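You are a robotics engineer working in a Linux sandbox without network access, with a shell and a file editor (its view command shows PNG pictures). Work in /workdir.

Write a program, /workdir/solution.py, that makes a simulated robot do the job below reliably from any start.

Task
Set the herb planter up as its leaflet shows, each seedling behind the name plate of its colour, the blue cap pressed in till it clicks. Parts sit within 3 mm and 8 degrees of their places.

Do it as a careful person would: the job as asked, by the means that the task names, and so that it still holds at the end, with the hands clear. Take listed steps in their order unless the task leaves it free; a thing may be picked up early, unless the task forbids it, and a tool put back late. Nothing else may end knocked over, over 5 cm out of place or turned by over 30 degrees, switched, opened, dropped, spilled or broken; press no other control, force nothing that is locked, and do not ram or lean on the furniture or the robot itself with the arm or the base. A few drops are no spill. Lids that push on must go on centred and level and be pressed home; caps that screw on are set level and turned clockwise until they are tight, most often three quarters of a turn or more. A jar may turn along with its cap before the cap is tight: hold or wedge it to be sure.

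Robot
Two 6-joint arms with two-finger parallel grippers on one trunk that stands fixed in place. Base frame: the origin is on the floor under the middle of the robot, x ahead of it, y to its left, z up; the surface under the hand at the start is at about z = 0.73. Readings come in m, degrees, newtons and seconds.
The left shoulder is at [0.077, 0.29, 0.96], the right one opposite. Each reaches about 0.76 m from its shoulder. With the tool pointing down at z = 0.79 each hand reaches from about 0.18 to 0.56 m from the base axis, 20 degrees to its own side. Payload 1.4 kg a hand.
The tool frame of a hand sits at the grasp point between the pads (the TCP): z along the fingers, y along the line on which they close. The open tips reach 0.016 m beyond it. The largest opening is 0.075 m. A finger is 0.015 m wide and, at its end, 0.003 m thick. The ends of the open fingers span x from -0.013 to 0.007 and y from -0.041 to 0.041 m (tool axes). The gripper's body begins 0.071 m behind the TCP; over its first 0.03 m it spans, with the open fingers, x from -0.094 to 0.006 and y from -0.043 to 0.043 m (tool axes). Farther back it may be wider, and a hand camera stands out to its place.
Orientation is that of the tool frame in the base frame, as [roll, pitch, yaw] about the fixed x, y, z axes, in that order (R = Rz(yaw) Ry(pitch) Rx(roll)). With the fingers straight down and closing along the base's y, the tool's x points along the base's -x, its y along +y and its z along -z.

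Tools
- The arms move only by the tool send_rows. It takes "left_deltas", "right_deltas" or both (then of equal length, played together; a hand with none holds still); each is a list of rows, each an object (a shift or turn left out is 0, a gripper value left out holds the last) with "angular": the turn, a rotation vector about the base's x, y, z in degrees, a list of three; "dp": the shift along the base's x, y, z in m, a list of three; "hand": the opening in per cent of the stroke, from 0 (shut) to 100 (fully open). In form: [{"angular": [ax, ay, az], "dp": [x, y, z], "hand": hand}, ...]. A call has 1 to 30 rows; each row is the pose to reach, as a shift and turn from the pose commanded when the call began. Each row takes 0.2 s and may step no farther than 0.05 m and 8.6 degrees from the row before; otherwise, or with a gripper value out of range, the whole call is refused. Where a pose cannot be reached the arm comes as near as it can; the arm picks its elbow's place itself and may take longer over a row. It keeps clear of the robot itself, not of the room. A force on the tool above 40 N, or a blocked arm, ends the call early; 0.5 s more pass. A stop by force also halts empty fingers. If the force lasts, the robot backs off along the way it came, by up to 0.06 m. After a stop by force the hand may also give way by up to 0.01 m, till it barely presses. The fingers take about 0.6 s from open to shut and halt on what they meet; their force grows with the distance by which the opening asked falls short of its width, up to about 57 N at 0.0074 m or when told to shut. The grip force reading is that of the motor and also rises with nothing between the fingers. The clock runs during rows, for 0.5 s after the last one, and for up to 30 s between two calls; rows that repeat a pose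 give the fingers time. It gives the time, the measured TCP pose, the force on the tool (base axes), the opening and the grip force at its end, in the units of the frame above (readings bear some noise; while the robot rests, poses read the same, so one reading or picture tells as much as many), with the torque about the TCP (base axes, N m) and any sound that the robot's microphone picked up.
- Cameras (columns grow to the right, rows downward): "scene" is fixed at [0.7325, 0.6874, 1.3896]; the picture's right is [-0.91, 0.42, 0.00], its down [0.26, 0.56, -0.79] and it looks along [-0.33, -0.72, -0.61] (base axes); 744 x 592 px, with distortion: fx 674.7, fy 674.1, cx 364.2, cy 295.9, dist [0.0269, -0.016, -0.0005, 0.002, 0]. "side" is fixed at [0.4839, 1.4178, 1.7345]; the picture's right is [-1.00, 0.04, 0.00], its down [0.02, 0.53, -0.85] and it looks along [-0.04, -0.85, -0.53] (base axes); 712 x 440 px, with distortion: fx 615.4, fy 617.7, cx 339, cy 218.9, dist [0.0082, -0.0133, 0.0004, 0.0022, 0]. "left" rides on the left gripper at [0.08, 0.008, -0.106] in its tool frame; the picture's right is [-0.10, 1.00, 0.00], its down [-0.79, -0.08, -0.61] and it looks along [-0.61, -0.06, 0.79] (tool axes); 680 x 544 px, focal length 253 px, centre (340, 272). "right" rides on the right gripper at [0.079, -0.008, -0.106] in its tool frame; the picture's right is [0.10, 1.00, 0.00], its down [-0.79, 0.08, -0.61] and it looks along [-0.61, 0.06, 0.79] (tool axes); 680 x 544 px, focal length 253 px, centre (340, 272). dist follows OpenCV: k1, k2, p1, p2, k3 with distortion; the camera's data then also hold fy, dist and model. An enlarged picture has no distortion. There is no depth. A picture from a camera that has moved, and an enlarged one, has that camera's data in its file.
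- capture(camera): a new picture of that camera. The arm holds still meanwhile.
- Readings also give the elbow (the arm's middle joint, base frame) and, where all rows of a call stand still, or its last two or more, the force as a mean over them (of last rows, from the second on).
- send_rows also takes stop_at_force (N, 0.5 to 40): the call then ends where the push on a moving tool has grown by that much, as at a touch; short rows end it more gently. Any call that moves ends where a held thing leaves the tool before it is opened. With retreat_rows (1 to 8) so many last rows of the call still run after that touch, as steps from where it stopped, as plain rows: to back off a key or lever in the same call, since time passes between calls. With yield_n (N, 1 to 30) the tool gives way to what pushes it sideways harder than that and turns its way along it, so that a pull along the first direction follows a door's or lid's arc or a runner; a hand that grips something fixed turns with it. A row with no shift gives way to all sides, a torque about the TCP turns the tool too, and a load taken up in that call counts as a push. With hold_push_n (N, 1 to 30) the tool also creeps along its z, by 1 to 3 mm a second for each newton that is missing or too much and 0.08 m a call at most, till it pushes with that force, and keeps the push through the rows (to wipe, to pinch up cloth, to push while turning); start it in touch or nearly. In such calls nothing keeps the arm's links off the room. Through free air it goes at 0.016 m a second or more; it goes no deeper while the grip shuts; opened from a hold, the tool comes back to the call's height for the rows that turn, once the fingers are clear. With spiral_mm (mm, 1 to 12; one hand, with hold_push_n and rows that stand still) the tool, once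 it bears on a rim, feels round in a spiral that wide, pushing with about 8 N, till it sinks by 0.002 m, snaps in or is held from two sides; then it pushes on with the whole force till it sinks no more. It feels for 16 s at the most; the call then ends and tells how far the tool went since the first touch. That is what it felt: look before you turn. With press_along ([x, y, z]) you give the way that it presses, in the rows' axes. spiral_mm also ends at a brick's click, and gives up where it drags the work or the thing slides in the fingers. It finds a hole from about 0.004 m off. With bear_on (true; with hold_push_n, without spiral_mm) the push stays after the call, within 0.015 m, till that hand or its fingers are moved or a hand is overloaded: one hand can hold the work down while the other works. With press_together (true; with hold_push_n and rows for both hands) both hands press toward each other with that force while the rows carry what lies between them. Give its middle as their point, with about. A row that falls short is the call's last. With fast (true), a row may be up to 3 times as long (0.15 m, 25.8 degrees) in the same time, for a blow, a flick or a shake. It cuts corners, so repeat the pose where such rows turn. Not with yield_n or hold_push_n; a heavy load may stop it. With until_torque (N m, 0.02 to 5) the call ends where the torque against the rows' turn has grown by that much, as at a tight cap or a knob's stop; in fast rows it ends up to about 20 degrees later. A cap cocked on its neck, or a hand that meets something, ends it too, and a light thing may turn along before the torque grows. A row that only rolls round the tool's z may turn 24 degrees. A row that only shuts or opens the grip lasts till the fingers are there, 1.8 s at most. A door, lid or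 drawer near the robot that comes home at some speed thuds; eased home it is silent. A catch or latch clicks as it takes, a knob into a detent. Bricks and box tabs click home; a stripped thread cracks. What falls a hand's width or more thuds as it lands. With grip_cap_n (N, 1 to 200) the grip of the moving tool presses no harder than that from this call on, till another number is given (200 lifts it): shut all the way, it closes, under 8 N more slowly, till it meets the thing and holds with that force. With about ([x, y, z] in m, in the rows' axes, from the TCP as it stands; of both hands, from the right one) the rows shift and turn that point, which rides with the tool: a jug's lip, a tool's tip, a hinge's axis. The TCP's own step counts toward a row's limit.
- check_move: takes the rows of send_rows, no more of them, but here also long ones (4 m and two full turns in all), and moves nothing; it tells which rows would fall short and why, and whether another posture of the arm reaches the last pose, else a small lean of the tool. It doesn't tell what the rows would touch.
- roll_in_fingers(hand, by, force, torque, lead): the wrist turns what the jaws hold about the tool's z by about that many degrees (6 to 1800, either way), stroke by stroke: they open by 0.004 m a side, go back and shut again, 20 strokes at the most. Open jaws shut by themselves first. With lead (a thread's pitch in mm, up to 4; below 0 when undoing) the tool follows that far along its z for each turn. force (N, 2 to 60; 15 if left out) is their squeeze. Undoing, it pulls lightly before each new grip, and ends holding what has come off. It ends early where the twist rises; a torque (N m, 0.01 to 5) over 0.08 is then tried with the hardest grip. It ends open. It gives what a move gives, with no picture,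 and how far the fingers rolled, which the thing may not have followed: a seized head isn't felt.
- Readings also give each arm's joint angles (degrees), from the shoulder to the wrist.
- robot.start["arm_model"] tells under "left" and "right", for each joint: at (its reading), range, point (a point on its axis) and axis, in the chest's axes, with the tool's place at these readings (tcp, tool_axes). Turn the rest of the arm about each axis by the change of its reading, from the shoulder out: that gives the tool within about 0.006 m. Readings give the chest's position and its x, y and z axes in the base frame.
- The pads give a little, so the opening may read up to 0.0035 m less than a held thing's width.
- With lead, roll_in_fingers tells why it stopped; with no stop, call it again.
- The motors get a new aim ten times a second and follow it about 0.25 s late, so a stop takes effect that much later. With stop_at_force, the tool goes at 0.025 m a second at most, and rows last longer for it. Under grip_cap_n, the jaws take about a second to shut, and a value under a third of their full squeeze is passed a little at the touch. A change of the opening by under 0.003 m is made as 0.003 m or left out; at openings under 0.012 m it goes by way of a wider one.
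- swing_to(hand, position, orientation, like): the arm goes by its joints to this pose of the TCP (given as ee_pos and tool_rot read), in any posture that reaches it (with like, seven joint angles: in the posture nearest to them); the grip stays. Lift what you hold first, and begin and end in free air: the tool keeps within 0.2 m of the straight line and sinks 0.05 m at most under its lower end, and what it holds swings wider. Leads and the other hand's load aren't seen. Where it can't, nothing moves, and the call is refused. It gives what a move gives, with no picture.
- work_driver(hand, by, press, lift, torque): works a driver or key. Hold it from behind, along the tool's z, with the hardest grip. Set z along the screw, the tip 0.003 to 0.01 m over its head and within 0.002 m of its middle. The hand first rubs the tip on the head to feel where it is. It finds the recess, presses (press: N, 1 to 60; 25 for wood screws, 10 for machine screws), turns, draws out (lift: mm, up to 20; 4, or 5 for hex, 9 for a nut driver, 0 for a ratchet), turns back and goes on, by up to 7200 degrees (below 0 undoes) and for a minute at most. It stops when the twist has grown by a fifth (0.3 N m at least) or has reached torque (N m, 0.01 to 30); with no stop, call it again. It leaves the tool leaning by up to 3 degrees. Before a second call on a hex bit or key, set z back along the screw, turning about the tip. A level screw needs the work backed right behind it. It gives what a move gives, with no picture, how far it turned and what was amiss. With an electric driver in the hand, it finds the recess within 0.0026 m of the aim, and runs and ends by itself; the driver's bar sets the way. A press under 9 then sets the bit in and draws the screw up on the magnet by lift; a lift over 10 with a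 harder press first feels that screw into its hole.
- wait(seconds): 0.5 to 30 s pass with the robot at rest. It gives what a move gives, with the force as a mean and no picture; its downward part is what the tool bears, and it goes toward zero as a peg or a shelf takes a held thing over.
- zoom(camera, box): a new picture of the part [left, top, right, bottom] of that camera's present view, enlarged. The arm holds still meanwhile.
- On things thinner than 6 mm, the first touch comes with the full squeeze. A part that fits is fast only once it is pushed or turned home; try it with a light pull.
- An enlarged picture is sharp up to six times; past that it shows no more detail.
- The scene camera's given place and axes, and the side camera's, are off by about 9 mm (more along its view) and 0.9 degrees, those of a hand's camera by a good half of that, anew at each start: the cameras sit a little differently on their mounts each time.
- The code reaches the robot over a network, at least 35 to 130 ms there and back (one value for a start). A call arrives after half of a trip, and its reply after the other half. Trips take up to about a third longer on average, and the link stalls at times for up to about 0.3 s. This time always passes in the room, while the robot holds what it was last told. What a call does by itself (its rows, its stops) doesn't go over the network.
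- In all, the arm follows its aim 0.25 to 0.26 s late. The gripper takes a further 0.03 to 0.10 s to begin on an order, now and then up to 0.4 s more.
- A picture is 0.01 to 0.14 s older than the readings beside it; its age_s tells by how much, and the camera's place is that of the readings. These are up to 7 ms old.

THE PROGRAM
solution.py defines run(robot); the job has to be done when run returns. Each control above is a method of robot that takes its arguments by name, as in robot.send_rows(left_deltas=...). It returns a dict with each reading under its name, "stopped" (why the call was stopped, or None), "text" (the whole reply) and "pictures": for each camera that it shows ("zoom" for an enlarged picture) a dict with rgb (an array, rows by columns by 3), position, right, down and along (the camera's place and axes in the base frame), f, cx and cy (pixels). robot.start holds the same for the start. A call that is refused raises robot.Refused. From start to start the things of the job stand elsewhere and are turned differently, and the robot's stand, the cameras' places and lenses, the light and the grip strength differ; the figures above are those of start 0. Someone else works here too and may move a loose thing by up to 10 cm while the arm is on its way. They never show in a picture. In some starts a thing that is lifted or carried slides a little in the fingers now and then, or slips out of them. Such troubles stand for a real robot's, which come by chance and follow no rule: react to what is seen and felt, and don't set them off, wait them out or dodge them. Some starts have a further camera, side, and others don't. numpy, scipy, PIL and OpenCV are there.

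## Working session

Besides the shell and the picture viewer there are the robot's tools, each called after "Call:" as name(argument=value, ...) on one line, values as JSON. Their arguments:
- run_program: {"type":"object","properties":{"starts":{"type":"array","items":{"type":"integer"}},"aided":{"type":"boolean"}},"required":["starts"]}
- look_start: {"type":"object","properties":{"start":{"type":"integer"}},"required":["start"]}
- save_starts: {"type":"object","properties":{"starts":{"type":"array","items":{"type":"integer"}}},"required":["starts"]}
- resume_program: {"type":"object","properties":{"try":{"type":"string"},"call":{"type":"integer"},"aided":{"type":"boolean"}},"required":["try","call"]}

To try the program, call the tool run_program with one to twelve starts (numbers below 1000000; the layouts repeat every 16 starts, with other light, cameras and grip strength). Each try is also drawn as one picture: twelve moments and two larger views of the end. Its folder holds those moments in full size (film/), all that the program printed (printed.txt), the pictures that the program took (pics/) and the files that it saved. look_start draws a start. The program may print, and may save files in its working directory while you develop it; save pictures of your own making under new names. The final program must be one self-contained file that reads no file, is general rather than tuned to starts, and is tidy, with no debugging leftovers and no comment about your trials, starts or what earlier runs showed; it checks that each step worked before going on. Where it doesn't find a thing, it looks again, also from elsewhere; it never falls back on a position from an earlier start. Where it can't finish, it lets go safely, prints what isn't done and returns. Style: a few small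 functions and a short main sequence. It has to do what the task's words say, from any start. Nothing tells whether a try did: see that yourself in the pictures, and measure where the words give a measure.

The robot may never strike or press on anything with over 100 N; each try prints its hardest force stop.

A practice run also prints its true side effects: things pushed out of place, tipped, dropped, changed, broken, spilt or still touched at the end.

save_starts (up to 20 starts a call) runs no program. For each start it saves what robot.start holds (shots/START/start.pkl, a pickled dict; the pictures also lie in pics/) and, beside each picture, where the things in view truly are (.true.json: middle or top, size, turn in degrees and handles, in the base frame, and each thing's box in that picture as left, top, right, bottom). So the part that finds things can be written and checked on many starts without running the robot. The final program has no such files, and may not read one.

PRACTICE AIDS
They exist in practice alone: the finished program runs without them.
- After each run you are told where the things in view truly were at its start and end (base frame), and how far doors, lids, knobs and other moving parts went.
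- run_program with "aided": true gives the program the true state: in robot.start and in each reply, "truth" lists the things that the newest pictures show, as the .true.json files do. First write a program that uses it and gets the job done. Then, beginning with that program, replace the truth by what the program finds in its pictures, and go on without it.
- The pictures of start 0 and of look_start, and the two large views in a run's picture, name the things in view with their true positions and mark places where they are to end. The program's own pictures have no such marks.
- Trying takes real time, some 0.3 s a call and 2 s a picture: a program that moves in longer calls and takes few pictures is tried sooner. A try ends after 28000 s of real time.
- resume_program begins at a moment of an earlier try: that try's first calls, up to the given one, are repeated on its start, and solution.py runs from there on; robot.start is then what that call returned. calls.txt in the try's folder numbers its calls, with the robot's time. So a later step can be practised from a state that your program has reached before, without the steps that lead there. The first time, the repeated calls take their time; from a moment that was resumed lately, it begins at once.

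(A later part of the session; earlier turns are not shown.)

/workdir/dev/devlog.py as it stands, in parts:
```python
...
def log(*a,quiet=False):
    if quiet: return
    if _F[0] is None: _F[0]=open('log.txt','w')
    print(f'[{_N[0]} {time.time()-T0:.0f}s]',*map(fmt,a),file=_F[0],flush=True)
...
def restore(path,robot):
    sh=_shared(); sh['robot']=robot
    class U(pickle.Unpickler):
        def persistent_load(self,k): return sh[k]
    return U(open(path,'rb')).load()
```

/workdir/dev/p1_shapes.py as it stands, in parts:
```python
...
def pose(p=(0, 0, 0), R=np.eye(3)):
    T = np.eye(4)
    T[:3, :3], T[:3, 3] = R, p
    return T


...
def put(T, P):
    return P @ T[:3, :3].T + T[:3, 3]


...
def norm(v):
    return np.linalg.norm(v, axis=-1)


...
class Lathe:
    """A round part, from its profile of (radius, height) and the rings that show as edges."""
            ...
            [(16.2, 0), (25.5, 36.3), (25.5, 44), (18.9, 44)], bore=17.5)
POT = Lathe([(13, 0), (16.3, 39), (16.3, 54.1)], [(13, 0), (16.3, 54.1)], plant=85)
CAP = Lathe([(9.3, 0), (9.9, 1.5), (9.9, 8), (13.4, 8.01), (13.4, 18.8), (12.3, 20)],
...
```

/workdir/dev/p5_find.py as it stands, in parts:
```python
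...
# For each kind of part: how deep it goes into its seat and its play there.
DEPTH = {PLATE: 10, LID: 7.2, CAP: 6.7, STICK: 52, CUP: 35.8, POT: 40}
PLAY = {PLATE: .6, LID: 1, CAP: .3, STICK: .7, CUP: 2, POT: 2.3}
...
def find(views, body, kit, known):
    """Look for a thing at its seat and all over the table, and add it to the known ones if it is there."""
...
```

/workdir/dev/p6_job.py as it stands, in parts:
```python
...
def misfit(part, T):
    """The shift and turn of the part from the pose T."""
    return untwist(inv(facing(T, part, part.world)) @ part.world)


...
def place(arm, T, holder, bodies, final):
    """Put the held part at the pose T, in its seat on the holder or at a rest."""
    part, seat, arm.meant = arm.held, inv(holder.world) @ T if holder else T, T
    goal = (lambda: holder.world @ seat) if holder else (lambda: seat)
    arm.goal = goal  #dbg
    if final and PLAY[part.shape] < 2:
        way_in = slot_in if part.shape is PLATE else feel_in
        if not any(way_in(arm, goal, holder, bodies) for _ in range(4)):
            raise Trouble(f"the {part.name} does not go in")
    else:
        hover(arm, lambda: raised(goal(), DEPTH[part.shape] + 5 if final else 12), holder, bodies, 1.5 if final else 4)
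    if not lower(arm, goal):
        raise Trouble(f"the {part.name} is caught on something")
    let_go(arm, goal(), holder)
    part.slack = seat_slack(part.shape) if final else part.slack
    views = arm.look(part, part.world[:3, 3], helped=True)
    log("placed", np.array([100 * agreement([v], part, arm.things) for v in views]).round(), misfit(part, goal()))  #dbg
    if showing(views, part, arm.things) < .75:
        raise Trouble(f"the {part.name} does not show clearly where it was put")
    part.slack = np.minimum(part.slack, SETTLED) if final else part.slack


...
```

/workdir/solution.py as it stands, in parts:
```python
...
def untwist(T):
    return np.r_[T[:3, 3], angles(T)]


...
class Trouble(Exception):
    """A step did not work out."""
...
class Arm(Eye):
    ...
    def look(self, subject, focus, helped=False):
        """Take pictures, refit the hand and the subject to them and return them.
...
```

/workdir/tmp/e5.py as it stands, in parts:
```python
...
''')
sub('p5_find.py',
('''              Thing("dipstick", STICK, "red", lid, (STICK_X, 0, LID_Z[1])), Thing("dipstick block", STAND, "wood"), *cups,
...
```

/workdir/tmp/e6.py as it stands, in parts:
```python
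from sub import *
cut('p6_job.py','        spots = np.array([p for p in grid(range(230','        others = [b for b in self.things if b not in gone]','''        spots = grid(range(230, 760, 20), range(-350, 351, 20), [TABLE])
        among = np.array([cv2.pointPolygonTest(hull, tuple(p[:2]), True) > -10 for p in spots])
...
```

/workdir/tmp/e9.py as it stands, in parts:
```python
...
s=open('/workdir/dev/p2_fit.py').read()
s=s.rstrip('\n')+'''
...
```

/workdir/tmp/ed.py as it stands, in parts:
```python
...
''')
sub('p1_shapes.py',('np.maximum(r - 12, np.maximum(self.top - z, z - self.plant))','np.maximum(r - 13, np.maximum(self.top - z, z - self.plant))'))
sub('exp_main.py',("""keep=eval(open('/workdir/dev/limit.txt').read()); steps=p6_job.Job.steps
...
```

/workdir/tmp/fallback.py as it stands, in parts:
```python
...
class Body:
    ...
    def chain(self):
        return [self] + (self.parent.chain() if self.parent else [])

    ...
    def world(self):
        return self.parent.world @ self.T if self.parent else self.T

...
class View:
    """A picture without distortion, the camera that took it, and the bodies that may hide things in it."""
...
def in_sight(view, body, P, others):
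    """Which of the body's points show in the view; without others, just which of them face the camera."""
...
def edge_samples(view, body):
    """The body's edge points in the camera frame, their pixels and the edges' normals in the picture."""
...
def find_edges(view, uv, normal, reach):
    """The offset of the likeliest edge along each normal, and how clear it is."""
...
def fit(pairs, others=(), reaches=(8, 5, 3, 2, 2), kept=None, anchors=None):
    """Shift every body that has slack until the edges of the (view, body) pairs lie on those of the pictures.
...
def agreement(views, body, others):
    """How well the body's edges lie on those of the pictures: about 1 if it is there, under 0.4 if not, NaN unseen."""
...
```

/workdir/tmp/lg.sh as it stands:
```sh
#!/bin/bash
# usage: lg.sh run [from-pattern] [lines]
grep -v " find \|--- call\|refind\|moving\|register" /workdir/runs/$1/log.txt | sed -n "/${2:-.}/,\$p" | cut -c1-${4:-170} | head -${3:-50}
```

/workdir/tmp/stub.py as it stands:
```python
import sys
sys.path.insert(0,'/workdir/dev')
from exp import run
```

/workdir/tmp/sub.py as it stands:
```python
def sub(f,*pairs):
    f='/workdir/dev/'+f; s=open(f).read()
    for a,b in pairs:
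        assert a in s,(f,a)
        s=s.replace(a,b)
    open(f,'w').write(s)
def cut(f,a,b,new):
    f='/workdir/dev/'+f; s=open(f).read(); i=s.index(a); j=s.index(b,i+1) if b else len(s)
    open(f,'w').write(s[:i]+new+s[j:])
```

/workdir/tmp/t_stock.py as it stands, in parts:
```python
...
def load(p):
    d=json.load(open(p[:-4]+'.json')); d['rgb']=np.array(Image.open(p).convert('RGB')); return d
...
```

View /workdir/tmp/v.png

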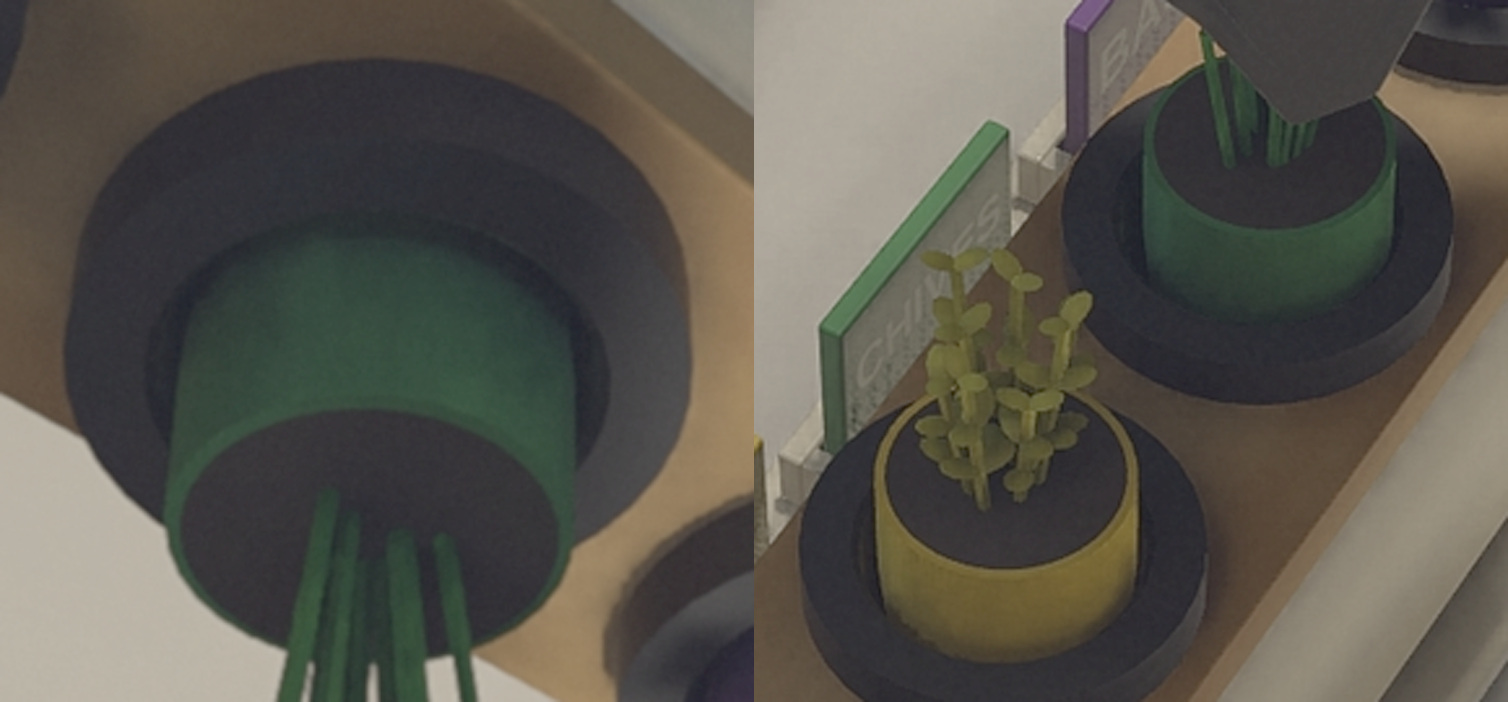

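```bash
cd /workdir/tmp; cat t_pot2.py; cat t_pot.py | head -40
```

```text
import sys,os,re,glob,json; sys.path.insert(0,'/workdir/dev'); os.chdir('/workdir/tmp/a')
from p6_job import *
import devlog
from PIL import Image
cases=[]
for run in ['054_start240','054_start243','054_start248','053_start213','053_start229','054_start252']:
    d='/workdir/runs/'+run; L=open(d+'/log.txt').read()
    for n in [int(n) for n in re.findall(r'--- call (\d+) ',L)][1:]:
        job=devlog.restore(f'{d}/cp{n}.pkl',None); views=[]
        C=[int(l.split()[0]) for l in open(d+'/calls.txt') if l.split()[-1] in ('zoom','capture')]; F=[f for f in sorted(glob.glob(d+'/pics/*.json')) if '/000_' not in f]; assert len(C)==len(F),(len(C),len(F))
        for k,f in zip(C,F):
            if n-5<k<=n and 'zoom' in f:
                p=json.load(open(f)); p['rgb']=np.array(Image.open(f[:-4]+'png').convert('RGB'))
                eye=min(job.eyes,key=lambda e:norm(e.camera.world[:3,3]-1000*np.array(p['position'])))
                views.append(View(p,eye.camera,eye.hiders))
        for pot in job.things:
            vs=[v for v in views if pot.shape is POT and not pot.parent and v.f/norm(v.camera.world[:3,3]-pot.T[:3,3])>1.8 and agreement([v],pot,job.things)>.6]
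            if vs: cases.append((job,vs,pot,pot.T))
print(len(cases),[len(c[1]) for c in cases])
def score(rb,knee):
    sh=Lathe([(rb,0),(16.3,knee),(16.3,54.2)],[(rb,0),(16.3,54.2)],plant=85); S=[]
    for job,views,pot,T in cases:
        pot.shape=sh; pot.T=T; pot.slack=np.array([1,1,0,0,0,0.])
        for e in job.eyes: e.mover.slack=np.zeros(6)
        for b in pot.chain()[1:]: b.slack=np.zeros(6)
        fit([(v,pot) for v in views],job.things,(4,3,2))
        r=[]
        for v in views:
            P,Q,uv,nn=edge_samples(v,pot); s=in_sight(v,pot,P,job.things)
            if s.any():
                o,c=find_edges(v,uv[s],nn[s],3); r+=list(c*np.exp(-(o/1.)**2))
        S.append(np.mean(r))
    return np.mean(S)
cases=cases[::max(1,len(cases)//25)]
for rb in (12.5,13,13.5,14,14.5): print(rb,[round(score(rb,k),3) for k in (20,25,30,36,42,48)],flush=True)
import sys,os,re,glob,json; sys.path.insert(0,'/workdir/dev'); os.chdir('/workdir/tmp/a')
from p6_job import *
import devlog
from PIL import Image
cases=[]
for run in ['054_start240','054_start243','054_start248','053_start213','053_start229','054_start252']:
    d='/workdir/runs/'+run; L=open(d+'/log.txt').read()
    for n in [int(n) for n in re.findall(r'--- call (\d+) \w+ seedling',L)][1:]:
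        job=devlog.restore(f'{d}/cp{n}.pkl',None); views=[]
        C=[int(l.split()[0]) for l in open(d+'/calls.txt') if l.split()[-1] in ('zoom','capture')]; F=[f for f in sorted(glob.glob(d+'/pics/*.json')) if '/000_' not in f]; assert len(C)==len(F),(len(C),len(F))
        for k,f in zip(C,F):
            if n-5<k<=n and 'zoom' in f:
                p=json.load(open(f)); p['rgb']=np.array(Image.open(f[:-4]+'png').convert('RGB'))
                eye=min(job.eyes,key=lambda e:norm(e.camera.world[:3,3]-1000*np.array(p['position'])))
                views.append(View(p,eye.camera,eye.hiders))
        for pot in job.things:
            if pot.shape is POT and pot.parent: cases.append((job,views,pot,pot.T))
print(len(cases),[len(c[1]) for c in cases])
def score(top,rt,rm):
    sh=Lathe([(13,0),(rm,36.7),(rt,top)],[(13,0),(rt,top)],plant=85); S=[]
    for job,views,pot,T in cases:
        pot.shape=sh; pot.T=pose((*(put(T,np.array([0,0,52.]))[:2]),pot.seat[2,3])); pot.slack=np.array([1,1,0,0,0,0.])
        for e in job.eyes: e.mover.slack=np.zeros(6)
        for b in pot.chain()[1:]: b.slack=np.zeros(6)
        fit([(v,pot) for v in views],job.things,(4,3,2))
        r=[]
        for v in views:
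            P,Q,uv,nn=edge_samples(v,pot); s=in_sight(v,pot,P,job.things)
            if s.any():
                o,c=find_edges(v,uv[s],nn[s],3); r+=list(c*np.exp(-(o/1.)**2))
        S.append(np.mean(r))
    return np.mean(S)
for top in (53.8,54.1,54.4):
    print(top,[[round(score(top,rt,rm),3) for rm in (rt-.8,rt-.5,rt-.25,rt)] for rt in (16.3,16.55,16.8,17.1)],flush=True)
```

```bash
cd /workdir/tmp; cat > t_pot3.py <<'E'
import sys,os,re,glob,json; sys.path.insert(0,'/workdir/dev'); os.chdir('/workdir/tmp/a')
from p6_job import *
import devlog
from PIL import Image
cases=[]; seated=sys.argv[1]=='s'
for run in ['054_start240','054_start243','054_start248','058_start261','058_start263','054_start252','054_start250','054_start253']:
    d='/workdir/runs/'+run; L=open(d+'/log.txt').read()
    for n in [int(n) for n in re.findall(r'--- call (\d+) '+(r'\w+ seedling' if seated else ''),L)][1:]:
        job=devlog.restore(f'{d}/cp{n}.pkl',None); views=[]
        C=[int(l.split()[0]) for l in open(d+'/calls.txt') if l.split()[-1] in ('zoom','capture')]; F=[f for f in sorted(glob.glob(d+'/pics/*.json')) if '/000_' not in f]; assert len(C)==len(F),(len(C),len(F))
        for k,f in zip(C,F):
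            if n-5<k<=n and 'zoom' in f:
                p=json.load(open(f)); p['rgb']=np.array(Image.open(f[:-4]+'png').convert('RGB'))
                eye=min(job.eyes,key=lambda e:norm(e.camera.world[:3,3]-1000*np.array(p['position'])))
                views.append(View(p,eye.camera,eye.hiders))
        for pot in job.things:
            if pot.shape is POT and bool(pot.parent)==seated:
                vs=views if seated else [v for v in views if v.f/norm(v.camera.world[:3,3]-pot.T[:3,3])>1.8 and agreement([v],pot,job.things)>.6]
                if vs: cases.append((job,vs,pot,pot.T))
cases=cases[::max(1,len(cases)//20)]
print(len(cases),[len(c[1]) for c in cases])
def score(rs,zs,rt,top=None):
    sh=Lathe([(13,0),(rt,39),(rt,top or zs)],[(13,0),(rs,zs)],plant=85); S=[]
    for job,views,pot,T in cases:
        pot.shape=sh; pot.T=pose((*(put(T,np.array([0,0,52.]))[:2]),pot.seat[2,3])) if seated else T; pot.slack=np.array([1,1,0,0,0,0.])
        for e in job.eyes: e.mover.slack=np.zeros(6)
        for b in pot.chain()[1:]: b.slack=np.zeros(6)
        fit([(v,pot) for v in views],job.things,(6,4,3,2))
        r=[]
        for v in views:
            P,Q,uv,nn=edge_samples(v,pot); s=in_sight(v,pot,P,job.things)
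            if s.any():
                o,c=find_edges(v,uv[s],nn[s],3); r+=list(c*np.exp(-(o/1.)**2))
        S.append(np.mean(r))
    return np.mean(S)
print('old',score(16.3,54.1,16.3))
for zs in (52.6,53,53.4,53.8):
    print(zs,[[round(float(score(rs,zs,rt)),3) for rs in (14.7,15,15.3,15.6)] for rt in (16,16.3)],flush=True)
E
(python3 t_pot3.py s > pa1.txt 2>&1 & python3 t_pot3.py t > pb1.txt 2>&1; wait); cat pa1.txt pb1.txt
```

```text
24 [3, 3, 3, 3, 3, 3, 3, 3, 3, 4, 4, 4, 4, 4, 4, 2, 3, 3, 3, 3, 3, 3, 3, 3]
old 0.7681803056349699
52.6 [[0.467, 0.468, 0.47, 0.448], [0.601, 0.594, 0.595, 0.574]]
53 [[0.498, 0.496, 0.497, 0.466], [0.626, 0.631, 0.628, 0.601]]
53.4 [[0.542, 0.53, 0.527, 0.509], [0.657, 0.649, 0.66, 0.632]]
53.8 [[0.585, 0.587, 0.506, 0.506], [0.713, 0.703, 0.618, 0.62]]
24 [1, 2, 2, 1, 3, 2, 3, 1, 1, 1, 2, 1, 2, 3, 2, 2, 1, 3, 3, 2, 3, 1, 1, 2]
old 0.8008421082280351
52.6 [[0.727, 0.73, 0.73, 0.716], [0.792, 0.793, 0.791, 0.78]]
53 [[0.743, 0.733, 0.734, 0.73], [0.802, 0.796, 0.788, 0.789]]
53.4 [[0.777, 0.754, 0.721, 0.727], [0.841, 0.825, 0.779, 0.773]]
53.8 [[0.792, 0.789, 0.74, 0.72], [0.846, 0.851, 0.797, 0.778]]
```

```bash
cd /workdir/tmp; sed -i 's/^for zs in (52.6.*/for zs in (54.2,54.6,55,55.4,55.8):/; s/for rs in (14.7,15,15.3,15.6)\] for rt in (16,16.3)/for rs in (14.9,15.2,15.5,15.8)] for rt in (16.3,16.55)/' t_pot3.py; (python3 t_pot3.py s > pa1.txt 2>&1 & python3 t_pot3.py t > pb1.txt 2>&1; wait); cat pa1.txt pb1.txt
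```

```text
24 [3, 3, 3, 3, 3, 3, 3, 3, 3, 4, 4, 4, 4, 4, 4, 2, 3, 3, 3, 3, 3, 3, 3, 3]
old 0.7681803056349699
54.2 [[0.834, 0.674, 0.575, 0.638], [0.616, 0.542, 0.532, 0.52]]
54.6 [[0.862, 0.773, 0.637, 0.636], [0.646, 0.609, 0.551, 0.524]]
55 [[0.706, 0.74, 0.733, 0.701], [0.551, 0.573, 0.587, 0.559]]
55.4 [[0.633, 0.645, 0.68, 0.695], [0.485, 0.513, 0.535, 0.539]]
55.8 [[0.612, 0.601, 0.613, 0.634], [0.446, 0.469, 0.484, 0.491]]
24 [1, 2, 2, 1, 3, 2, 3, 1, 1, 1, 2, 1, 2, 3, 2, 2, 1, 3, 3, 2, 3, 1, 1, 2]
old 0.8008421082280351
54.2 [[0.837, 0.823, 0.797, 0.795], [0.71, 0.702, 0.686, 0.68]]
54.6 [[0.792, 0.799, 0.797, 0.797], [0.671, 0.676, 0.678, 0.679]]
55 [[0.765, 0.767, 0.774, 0.775], [0.64, 0.646, 0.654, 0.657]]
55.4 [[0.744, 0.743, 0.749, 0.754], [0.616, 0.621, 0.63, 0.635]]
55.8 [[0.723, 0.721, 0.728, 0.73], [0.599, 0.599, 0.606, 0.611]]
```

```bash
cd /workdir/tmp; sed -i 's/^for zs in (54.2.*/for zs in (53.8,54,54.2,54.4,54.6):/; s/for rs in (14.9,15.2,15.5,15.8)\] for rt in (16.3,16.55)/for rs in (14.4,14.6,14.8,15.0)] for rt in (16.15,16.25)/' t_pot3.py; (python3 t_pot3.py s > pa1.txt 2>&1 & python3 t_pot3.py t > pb1.txt 2>&1; wait); cat pa1.txt pb1.txt
```

```text
24 [3, 3, 3, 3, 3, 3, 3, 3, 3, 4, 4, 4, 4, 4, 4, 2, 3, 3, 3, 3, 3, 3, 3, 3]
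old 0.7681803056349699
53.8 [[0.665, 0.686, 0.695, 0.679], [0.698, 0.717, 0.728, 0.711]]
54 [[0.687, 0.733, 0.751, 0.722], [0.72, 0.765, 0.787, 0.758]]
54.2 [[0.664, 0.748, 0.813, 0.778], [0.694, 0.779, 0.847, 0.811]]
54.4 [[0.614, 0.718, 0.836, 0.84], [0.64, 0.747, 0.867, 0.875]]
54.6 [[0.565, 0.659, 0.793, 0.851], [0.592, 0.684, 0.824, 0.883]]
24 [1, 2, 2, 1, 3, 2, 3, 1, 1, 1, 2, 1, 2, 3, 2, 2, 1, 3, 3, 2, 3, 1, 1, 2]
old 0.8008421082280351
53.8 [[0.794, 0.834, 0.862, 0.852], [0.799, 0.839, 0.866, 0.859]]
54 [[0.779, 0.821, 0.857, 0.858], [0.779, 0.822, 0.859, 0.86]]
54.2 [[0.763, 0.799, 0.836, 0.848], [0.764, 0.799, 0.837, 0.85]]
54.4 [[0.753, 0.78, 0.81, 0.827], [0.754, 0.781, 0.812, 0.829]]
54.6 [[0.748, 0.769, 0.792, 0.806], [0.749, 0.77, 0.793, 0.808]]
```

```bash
cd /workdir/tmp; python3 - <<'E'
from sub import *
sub('p1_shapes.py',("POT = Lathe([(13, 0), (16.3, 39), (16.3, 54.1)], [(13, 0), (16.3, 54.1)], plant=85)","POT = Lathe([(13, 0), (16.25, 39), (16.25, 54)], [(13, 0), (14.9, 54)], plant=85)"))
sub('p5_find.py',("POT: 40}","POT: 39.5}"))
E
python3 - <<'E'
import re,glob,sys,numpy as np
np.set_printoptions(suppress=True,precision=2,linewidth=200)
def vec(s): return np.array(s.split(),float)
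R={}
for f in sorted(glob.glob('/workdir/runs/05[2-8]*/log.txt')):
    part=None
    for l in open(f):
        m=re.match(r'\[\d+ \d+s\] (.*?) (left|right) (final|rest) width',l)
        if m: part=m[1] if m[3]=='final' else None; arm=m[2]
        v=re.findall(r'\[([-\d. nan]+)\]',l[l.find(']')+1:])
        if '] placed' in l and part:
            k=[k for k in ('plate','seedling','cup','lid','cap','dipstick') if k in part][0]
            R.setdefault((k,arm),[]).append(vec(v[1]))
for k,r in sorted(R.items()): print(k,len(r),np.median(r,0),np.std(r,0))
E
```

```text
('cap', 'right') 16 [ 0.   -0.05  0.1   0.    0.2   0.  ] [0.06 0.07 0.07 0.24 0.22 0.  ]
('cup', 'left') 38 [ 0.35 -0.15  0.1   0.   -0.1   0.  ] [0.52 0.53 0.1  0.14 0.13 0.  ]
('cup', 'right') 9 [ 0.6  0.   0.   0.1 -0.1  0. ] [0.3  0.45 0.11 0.32 0.33 0.  ]
('dipstick', 'left') 3 [ 0.1 -0.8  0.4 -0.2  0.3  0. ] [0.19 0.22 0.08 0.12 0.21 0.  ]
('dipstick', 'right') 13 [ 0.  -0.3  0.4 -0.3  0.3  0. ] [0.38 0.57 0.07 0.18 0.18 0.  ]
('lid', 'left') 15 [ 0.2 -0.1  0.   0.   0.  -0.1] [0.67 0.66 0.17 0.13 0.07 0.13]
('lid', 'right') 11 [-0.5  0.1  0.   0.   0.   0. ] [0.43 0.42 1.38 0.06 0.64 0.22]
('plate', 'left') 34 [-0.1   0.05 -0.3   0.2  -0.2  -0.15] [0.59 0.33 0.32 0.26 0.37 0.42]
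('plate', 'right') 17 [ 0.   0.  -0.3  0.2 -0.3 -0.1] [0.44 0.29 0.12 0.53 0.28 0.36]
('seedling', 'left') 11 [-0.8  0.1  1.8 -0.1  1.3  0. ] [0.68 1.25 0.51 1.28 0.79 0.  ]
('seedling', 'right') 37 [ 0.1 -1.1  2.1 -0.6  0.6  0. ] [1.26 0.81 0.6  0.83 0.97 0.  ]
```

```bash
cd /workdir/tmp; python3 - <<'E'
from sub import *
sub('p6_job.py',("""        raise Trouble(f"the {part.name} is caught on something")
""","""        raise Trouble(f"the {part.name} is caught on something")
    if part.shape is POT and final: arm.look(holder, goal()[:3, 3], helped=True); log("before release", misfit(part, goal()), untwist(part.parent.T))  #dbg
"""))
E
cp stub.py ../solution.py; ls ../dev
```

```text
__pycache__
base.py
dbg.py
devlog.py
exp.py
exp_main.py
geo.py
head.txt
lab.py
p1_shapes.py
p2_fit.py
p3_reach.py
p4_arm.py
p5_find.py
p6_job.py
trials.txt
vis.py
```

Call:
run_program(starts=[271,263,261,269])

```text
start 271: the program ran to its end; ended at 789 s after 785 calls; force stops 0; side effects: none; picture: runs/059_start271/film.png
truly, at the start (base frame, m): planter lid middle [0.593, -0.086, 0.738], turned -144.0 degrees; growing cup middle [0.541, 0.181, 0.752], turned 42.0 degrees; basil seedling middle [0.32, -0.204, 0.772], turned -107.0 degrees; basil name plate middle [0.355, 0.014, 0.754], turned -126.0 degrees; growing cup middle [0.773, 0.079, 0.752], turned -21.0 degrees; chives seedling middle [0.388, -0.218, 0.772], turned 148.0 degrees; chives name plate middle [0.442, 0.136, 0.754], turned -126.0 degrees; growing cup middle [0.606, 0.213, 0.752], turned 44.0 degrees; thyme seedling middle [0.301, -0.119, 0.772], turned -156.0 degrees; thyme name plate middle [0.398, 0.075, 0.754], turned -126.0 degrees; dipstick middle [0.288, -0.032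, 0.77], turned -137.0 degrees; filler cap middle [0.225, -0.115, 0.74], turned -26.0 degrees; dipstick block middle [0.288, -0.032, 0.744], turned -137.0 degrees; label rack middle [0.398, 0.075, 0.738], turned -126.0 degrees; planter trough middle [0.464, -0.025, 0.761], turned -135.0 degrees; wooden tray middle [0.17, -0.339, 0.747], turned -135.0 degrees
truly, at the end (base frame, m): planter lid middle [0.473, -0.036, 0.793], turned -135.0 degrees; growing cup middle [0.494, -0.016, 0.787], turned 18.0 degrees; basil seedling middle [0.538, 0.029, 0.811], turned -84.0 degrees; basil name plate middle [0.501, 0.069, 0.756], turned -135.0 degrees; growing cup middle [0.447, -0.061, 0.787], turned -69.0 degrees; chives seedling middle [0.495, -0.016, 0.811], turned 173.0 degrees; chives name plate middle [0.455, 0.021, 0.756], turned -135.0 degrees; growing cup middle [0.537, 0.029, 0.787], turned 45.0 degrees; thyme seedling middle [0.448, -0.062, 0.811], turned -156.0 degrees; thyme name plate middle [0.41, -0.023, 0.756], turned -135.0 degrees; dipstick middle [0.392, -0.118, 0.783], turned -149.0 degrees; filler cap middle [0.413, -0.097, 0.804], turned -87.0 degrees; wooden tray middle [0.17, -0.339, 0.747], turned -135.0 degrees; label rack middle [0.402, 0.074, 0.738], turned -125.0 degrees; dipstick block middle [0.29, -0.031, 0.744], turned -137.0 degrees; planter trough middle [0.464, -0.026, 0.761], turned -135.0 degrees
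The planter is set up.

start 263: the program ran to its end; ended at 1613 s after 1207 calls; force stops 0; side effects: none; picture: runs/059_start263/film.png
truly, at the start (base frame, m): planter lid middle [0.646, -0.062, 0.738], turned 89.0 degrees; growing cup middle [0.475, 0.21, 0.752], turned 129.0 degrees; basil seedling middle [0.492, -0.219, 0.772], turned -115.0 degrees; basil name plate middle [0.336, -0.005, 0.754], turned -81.0 degrees; growing cup middle [0.569, 0.176, 0.752], turned 0.0 degrees; chives seedling middle [0.577, -0.16, 0.772], turned 90.0 degrees; chives name plate middle [0.312, 0.143, 0.754], turned -81.0 degrees; growing cup middle [0.494, 0.303, 0.752], turned 16.0 degrees; thyme seedling middle [0.402, -0.17, 0.772], turned -99.0 degrees; thyme name plate middle [0.324, 0.069, 0.754], turned -81.0 degrees; dipstick middle [0.299, -0.096, 0.77], turned -67.0 degrees; filler cap middle [0.382, -0.241, 0.74], turned -48.0 degrees; dipstick block middle [0.299, -0.096, 0.744], turned -67.0 degrees; planter trough middle [0.446, 0.01, 0.761], turned -90.0 degrees; label rack middle [0.324, 0.069, 0.738], turned -81.0 degrees; plum jar middle [0.37, 0.405, 0.753], turned -108.0 degrees
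truly, at the end (base frame, m): planter lid middle [0.42, 0.016, 0.793], turned -76.0 degrees; growing cup middle [0.428, -0.018, 0.787], turned 69.0 degrees; basil seedling middle [0.399, 0.106, 0.811], turned -79.0 degrees; basil name plate middle [0.346, 0.093, 0.756], turned -76.0 degrees; growing cup middle [0.414, 0.043, 0.787], turned -61.0 degrees; chives seedling middle [0.557, -0.107, 0.746], turned 23.0 degrees; chives name plate middle [0.362, 0.031, 0.756], turned -76.0 degrees; growing cup middle [0.399, 0.105, 0.787], turned -56.0 degrees; thyme seedling middle [0.43, -0.019, 0.811], turned -87.0 degrees; thyme name plate middle [0.377, -0.031, 0.756], turned -76.0 degrees; dipstick middle [0.449, -0.097, 0.783], turned -6.0 degrees; filler cap middle [0.441, -0.067, 0.804], turned -84.0 degrees; dipstick block middle [0.302, -0.094, 0.744], turned -67.0 degrees; label rack middle [0.316, 0.066, 0.738], turned -76.0 degrees; planter trough middle [0.407, 0.014, 0.761], turned -76.0 degrees; plum jar middle [0.37, 0.405, 0.753], turned -108.0 degrees
Looking again, as the trough is not where it was.
Looking again, as the chives seedling is not to be seen.
Looking again, as the chives seedling is not to be seen.
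Looking again, as the chives seedling is not to be seen.
Looking again, as the chives seedling is not to be seen.
Looking again, as the chives seedling is not to be seen.
Looking again, as the chives seedling is not to be seen.
Looking again, as the chives seedling is not to be seen.
Looking again, as the chives seedling is not to be seen.
Looking again, as the chives seedling is not to be seen.
Looking again, as the chives seedling is not to be seen.
Looking again, as the chives seedling is not to be seen.
Looking again, as the chives seedling is not to be seen.
Looking again, as the chives seedling is not to be seen.
Looking again, as the chives seedling is not to be seen.
Looking again, as the chives seedling is not to be seen.
Looking again, as the chives seedling is not to be seen.
Looking again, as the chives seedling is not to be seen.
Looking again, as the chives seedling is not to be seen.
Looking again, as the chives seedling is not to be seen.
Not seen in place: chives seedling.

start 261: the program ran to its end; ended at 1080 s after 957 calls; force stops 0; side effects: none; picture: runs/059_start261/film.png
truly, at the start (base frame, m): planter lid middle [0.488, 0.14, 0.738], turned -136.0 degrees; growing cup middle [0.32, -0.002, 0.752], turned -160.0 degrees; basil seedling middle [0.702, -0.198, 0.772], turned -37.0 degrees; basil name plate middle [0.509, -0.192, 0.754], turned -41.0 degrees; growing cup middle [0.48, 0.243, 0.752], turned -37.0 degrees; chives seedling middle [0.786, -0.102, 0.772], turned -20.0 degrees; chives name plate middle [0.396, -0.093, 0.754], turned -41.0 degrees; growing cup middle [0.359, 0.132, 0.752], turned 147.0 degrees; thyme seedling middle [0.656, -0.238, 0.772], turned -130.0 degrees; thyme name plate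 middle [0.453, -0.143, 0.754], turned -41.0 degrees; dipstick middle [0.546, -0.275, 0.77], turned -62.0 degrees; filler cap middle [0.622, -0.324, 0.74], turned -32.0 degrees; plum jar middle [0.223, 0.159, 0.753], turned -63.0 degrees; lemon jar middle [0.283, 0.219, 0.753], turned -45.0 degrees; cherry jar middle [0.163, 0.219, 0.753], turned -72.0 degrees; apricot jar middle [0.223, 0.279, 0.753], turned -54.0 degrees
truly, at the end (base frame, m): planter lid middle [0.566, -0.057, 0.793], turned -45.0 degrees; growing cup middle [0.593, -0.082, 0.787], turned 162.0 degrees; basil seedling middle [0.502, 0.008, 0.811], turned -13.0 degrees; basil name plate middle [0.463, -0.029, 0.756], turned -46.0 degrees; growing cup middle [0.547, -0.038, 0.787], turned -72.0 degrees; chives seedling middle [0.547, -0.039, 0.811], turned 61.0 degrees; chives name plate middle [0.508, -0.075, 0.756], turned -45.0 degrees; growing cup middle [0.502, 0.008, 0.787], turned 122.0 degrees; thyme seedling middle [0.594, -0.083, 0.811], turned -106.0 degrees; thyme name plate middle [0.553, -0.119, 0.756], turned -45.0 degrees; dipstick middle [0.649, -0.139, 0.783], turned -58.0 degrees; filler cap middle [0.627, -0.118, 0.804], turned -32.0 degrees; address label middle [0.403, 0.389, 0.805], turned -45.0 degrees; fig jar middle [0.343, 0.279, 0.753], turned -27.0 degrees; lime jar middle [0.283, 0.339, 0.753], turned -36.0 degrees; label feeder middle [0.421, 0.407, 0.767], turned -45.0 degrees
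Looking again, as the cup 3 is not where it was.
The planter is set up.

start 269: the program ran to its end; ended at 922 s after 868 calls; force stops 0; side effects: none; picture: runs/059_start269/film.png
truly, at the start (base frame, m): planter lid middle [0.585, -0.151, 0.738], turned 36.0 degrees; growing cup middle [0.599, 0.225, 0.752], turned -54.0 degrees; basil seedling middle [0.317, -0.216, 0.772], turned -138.0 degrees; basil name plate middle [0.366, 0.035, 0.754], turned -137.0 degrees; growing cup middle [0.695, 0.111, 0.752], turned -116.0 degrees; chives seedling middle [0.368, -0.192, 0.772], turned -148.0 degrees; chives name plate middle [0.475, 0.138, 0.754], turned -137.0 degrees; growing cup middle [0.747, 0.019, 0.752], turned 21.0 degrees; thyme seedling middle [0.319, -0.135, 0.772], turned -150.0 degrees; thyme name plate middle [0.421, 0.087, 0.754], turned -137.0 degrees; dipstick middle [0.272, -0.048, 0.77], turned -130.0 degrees; filler cap middle [0.246, -0.138, 0.74], turned -155.0 degrees; dipstick block middle [0.272, -0.048, 0.744], turned -130.0 degrees; planter trough middle [0.464, -0.026, 0.761], turned -135.0 degrees; label rack middle [0.421, 0.087, 0.738], turned -137.0 degrees; wooden tray middle [0.17, -0.339, 0.747], turned -135.0 degrees
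truly, at the end (base frame, m): planter lid middle [0.473, -0.036, 0.793], turned -135.0 degrees; growing cup middle [0.494, -0.016, 0.787], turned -77.0 degrees; basil seedling middle [0.539, 0.029, 0.811], turned -102.0 degrees; basil name plate middle [0.501, 0.067, 0.756], turned -135.0 degrees; growing cup middle [0.538, 0.029, 0.787], turned -103.0 degrees; chives seedling middle [0.494, -0.016, 0.811], turned -136.0 degrees; chives name plate middle [0.455, 0.022, 0.756], turned -135.0 degrees; growing cup middle [0.449, -0.062, 0.787], turned -14.0 degrees; thyme seedling middle [0.448, -0.061, 0.811], turned -150.0 degrees; thyme name plate middle [0.41, -0.023, 0.756], turned -135.0 degrees; dipstick middle [0.391, -0.119, 0.783], turned -142.0 degrees; filler cap middle [0.413, -0.097, 0.804], turned 144.0 degrees; wooden tray middle [0.17, -0.339, 0.747], turned -135.0 degrees; label rack middle [0.421, 0.086, 0.738], turned -136.0 degrees; dipstick block middle [0.275, -0.044, 0.744], turned -130.0 degrees; planter trough middle [0.464, -0.026, 0.761], turned -135.0 degrees
The planter is set up.
```

```bash
cd /workdir; tmp/lg.sh 059_start263 "\] lid " 45 220; grep -n "TROUBLE\|lost" runs/059_start263/log.txt | head -8
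```

```text
[23 361s] lid right rest width 22 depth 7 [ 17.9 575.6 -45.1 154.4   8.8  16.7] [ 28.1 507.3   9.7 158.  -18.7 -32. ]
[23 370s] help True
[24 377s] pick 5 1.07 [-16.7  -3.9  42.8  -1.5   0.5  -0.7] [ 1.1 -9.2  0.7 -2.8  2.   0.5]
[25 382s] pick 2 1.02 [-7.3 -2.9  2.2 -0.2 -0.1  0.5] [ 1.1 -8.8  1.7 -2.7  1.9  0.4]
[26 385s] pick 2 1.03 [-6.5 -1.6  1.5  0.4 -0.1  0. ] [ 1.1 -8.7  1.8 -2.7  1.9  0.4]
[27 389s] pick 2 1.03 [-5.3 -1.6 -0.4 -0.1 -0.2  0.5] [ 1.1 -8.9  1.5 -2.8  1.9  0.4]
[27 392s] held 20.30 1.07 [ 0.1 -1.8  0.   0.2 -0.2  0. ]
[27 405s] realign [12. 14.  8.]
[28 408s] hover [-4.9 -5.2 17.  -0.   1.7 -0.2] 0.18 [105. 107.  95.  68. 108.] [-0.5 -1.5  0.2  1.1 -0.2 -0.4]
[28 408s] TROUBLE the trough is not where it was
[28 425s] lost trough 0.48
[28 454s] lost chives seedling 0.44
[28 454s] seat chives seedling 0.12
[29 494s] seat chives seedling 0.11
[30 515s] seat chives seedling 0.32
[32 533s] hover [-13.2   2.8  14.9  -1.2   0.9  -0.9] 0.95 [106. 109.  90.  97. 106.] [-0.7 -1.5  0.5  0.4 -0.2 -0.7]
[33 543s] hover [ 1.   1.1 -0.5  0.2 -0.3  0.4] 0.99 [105. 109.  87.  91. 107.] [-0.5 -1.4  0.3  0.5 -0.2 -0.6]
[33 545s] lowering [ 0.1  0.   1.1  0.2 -0.2  0.3]
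[33 545s] lower 0.00 [ 0.1  0.   1.1  0.2 -0.2  0.3]
[34 552s] placed [104. 107.  90.  96. 108.] [-0.9  0.5 -0.  -0.  -0.   0.4]
[34 554s] lid right final width 58 depth 7 [ 40.4 481.   17.5 167.6  17.1  49. ] [ 38.8 482.2  17.5 171.5 -24.7 -62.1]
[35 561s] pick 2 1.04 [-3.8 -0.1 49.1 -0.1  0.7  0. ] [ 1.6 -2.2 -0.4 -2.7  1.8  0.6]
[36 565s] pick 2 1.00 [ 0.7 -1.  -0.  -0.3 -0.3 -0.7] [ 1.7 -1.8 -0.2 -2.6  1.9  0.6]
[36 568s] held 56.80 1.02 [-0.  -0.8  0.  -0.1  0.2  0.1]
[37 585s] hover [-1.6  0.5 20.2 -0.1 -0.5 -0. ] 0.99 [ 95.  99.  92.  nan 108.] [ 0.  -0.8  0.1 -0.2  0.2  0.1]
[38 594s] hover [ 1.  -0.2 -0.1  0.3 -0.1 -0.1] 1.06 [100. 104.  90.  nan 107.] [ 0.1 -0.8  0.  -0.1  0.1  0.1]
[38 597s] press 4 {} [-0.1 -0.3 -0.4  0.2  0.1 -0. ] [-2.5, -1.8, 6.9] 
[38 597s] lower 0.00 [-0.3 -0.1 -0.4  0.1 -0.1 -0. ]
[39 604s] placed [100. 103. 100.  nan 105.] [ 0.6 -0.1  0.3 -0.2  0.  -0.1]
[39 605s] cap right final width 27 depth 6 [ 11.1 336.3 -31.  177.2 -10.5 -53.9] [ 29.8 464.   33.3 173.4  -2.4   0.4]
[40 610s] pick 2 0.95 [-8.1  0.8 50.9  0.7 -0.2 -0.2] [ 1.9 -8.1  1.7 -3.8  1.7  1.5]
[41 614s] pick 2 0.98 [ 2.9 -0.1 -0.2  0.1 -0.3 -0.3] [ 1.7 -7.6  1.3 -3.7  1.6  1.4]
[42 618s] pick 2 0.96 [-1.3  0.5 -0.2 -0.1  0.6  0.2] [ 1.8 -7.5  1.4 -3.7  1.6  1.4]
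[42 621s] held 25.50 0.95 [ 0.   1.4  0.   0.1 -0.1 -0. ]
[43 633s] hover [ 1.9  1.  19.1 -1.5 -0.6  0.3] 1.04 [ 90.  91.  84.  37. 104.] [ 0.3  1.3 -0.4  0.2  0.3 -0.1]
[44 644s] hover [-0.5 -0.6 -3.6  0.  -0.1 -0.2] 1.03 [ 93. 100.  93.  nan  98.] [ 0.4  1.4 -0.5  0.3  0.  -0.1]
[44 646s] press 4 {} [ 0.  -0.1 -0.3  0.3 -0.2 -0. ] [4.6, 3.4, 9.1] 
[44 648s] press 14 {} [-0.5 -0.2 -2.3  0.2 -0.   0. ] [1.9, 1.5, 16.9] heard: snap
[44 648s] lower 0.00 [-0.6  0.1 -2.3  0.2 -0.2 -0.2]
[45 656s] placed [ 98.  94. 105.  26. 101.] [-0.  -0.   0.1  0.1  0.1 -0. ]
[45 656s] dipstick right final width 16 depth 7 [ 38.6 364.4  16.2 182.9  -2.    3.3] [ 31.3 463.4  28.8 183.   -2.1 -63.9]
[46 660s] pick 2 0.90 [-2.   3.6 48.7 -0.2  0.1 -0.5] [ 2.5 -0.9 -0.5 -3.1  1.9  1.8]
[47 664s] pick 2 0.96 [ 0.9  0.1  1.1  0.3 -0.2  0.2] [ 2.4 -0.9  0.1 -3.2  2.   1.8]
[47 667s] held 14.60 0.93 [-0.  -0.1 -0.  -0.6  0.1  0. ]
[48 677s] hover [-5.4 -1.  19.3  0.1  0.6 -0.2] 0.96 [102. 100. 105.  58.  99.] [ 0.3 -0.2 -0.5 -0.5  0.5  0. ]
115:[28 408s] TROUBLE the trough is not where it was
118:[28 425s] lost trough 0.48
122:[28 454s] lost chives seedling 0.44
276:[78 946s] TROUBLE the chives seedling is not to be seen
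291:[81 998s] TROUBLE the chives seedling is not to be seen
307:[84 1051s] TROUBLE the chives seedling is not to be seen
324:[87 1109s] TROUBLE the chives seedling is not to be seen
342:[90 1170s] TROUBLE the chives seedling is not to be seen
```

View /workdir/runs/059_start263/film.png

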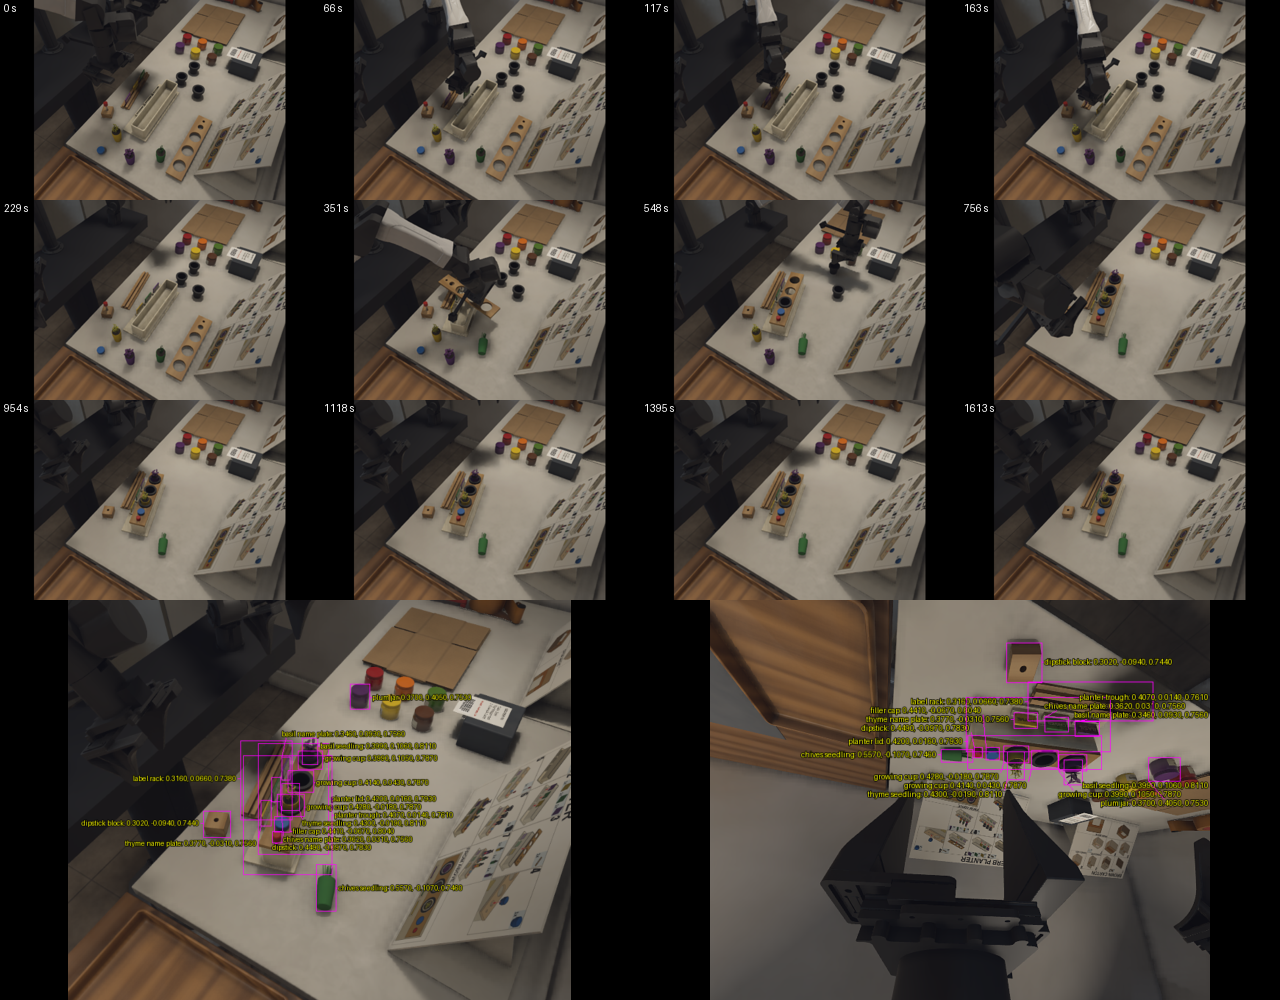

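```bash
cd /workdir; grep "call .* lid" runs/059_start263/log.txt; sed -n 195,240p runs/059_start263/calls.txt | cut -c1-200; ls runs/059_start263/film
```

```text
[23 354s] --- call 199 lid
[31 518s] --- call 270 lid
[34 552s] --- call 296 lid
195 217.0 s capture
196 217.1 s zoom
197 217.2 s zoom
198 217.3 s zoom
199 217.4 s zoom
200 228.6 s send_rows
201 232.5 s send_rows
202 233.6 s wait
203 234.7 s wait
204 234.8 s capture
205 234.9 s zoom
206 236.3 s wait
207 237.4 s wait
208 237.5 s capture
209 238.1 s capture
210 238.2 s zoom
211 238.4 s zoom
212 238.5 s zoom
213 238.6 s zoom
214 241.9 s send_rows
215 243.0 s wait
216 244.1 s wait
217 244.2 s capture
218 244.3 s zoom
219 246.8 s send_rows
220 247.9 s wait
221 249.0 s wait
222 249.1 s capture
223 249.2 s zoom
224 251.6 s send_rows
225 252.7 s wait
226 253.8 s wait
227 253.9 s capture
228 254.0 s zoom
229 255.6 s send_rows
230 256.7 s wait
231 256.8 s zoom
232 258.7 s send_rows
233 262.2 s send_rows
234 263.3 s wait
235 264.4 s wait
236 264.5 s capture
237 264.6 s zoom
238 265.0 s zoom
239 265.1 s zoom
240 265.2 s zoom
00_0s.png
01_66s.png
02_117s.png
03_163s.png
04_229s.png
05_351s.png
06_548s.png
07_756s.png
08_954s.png
09_1118s.png
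10_1395s.png
11_1613s.png
```

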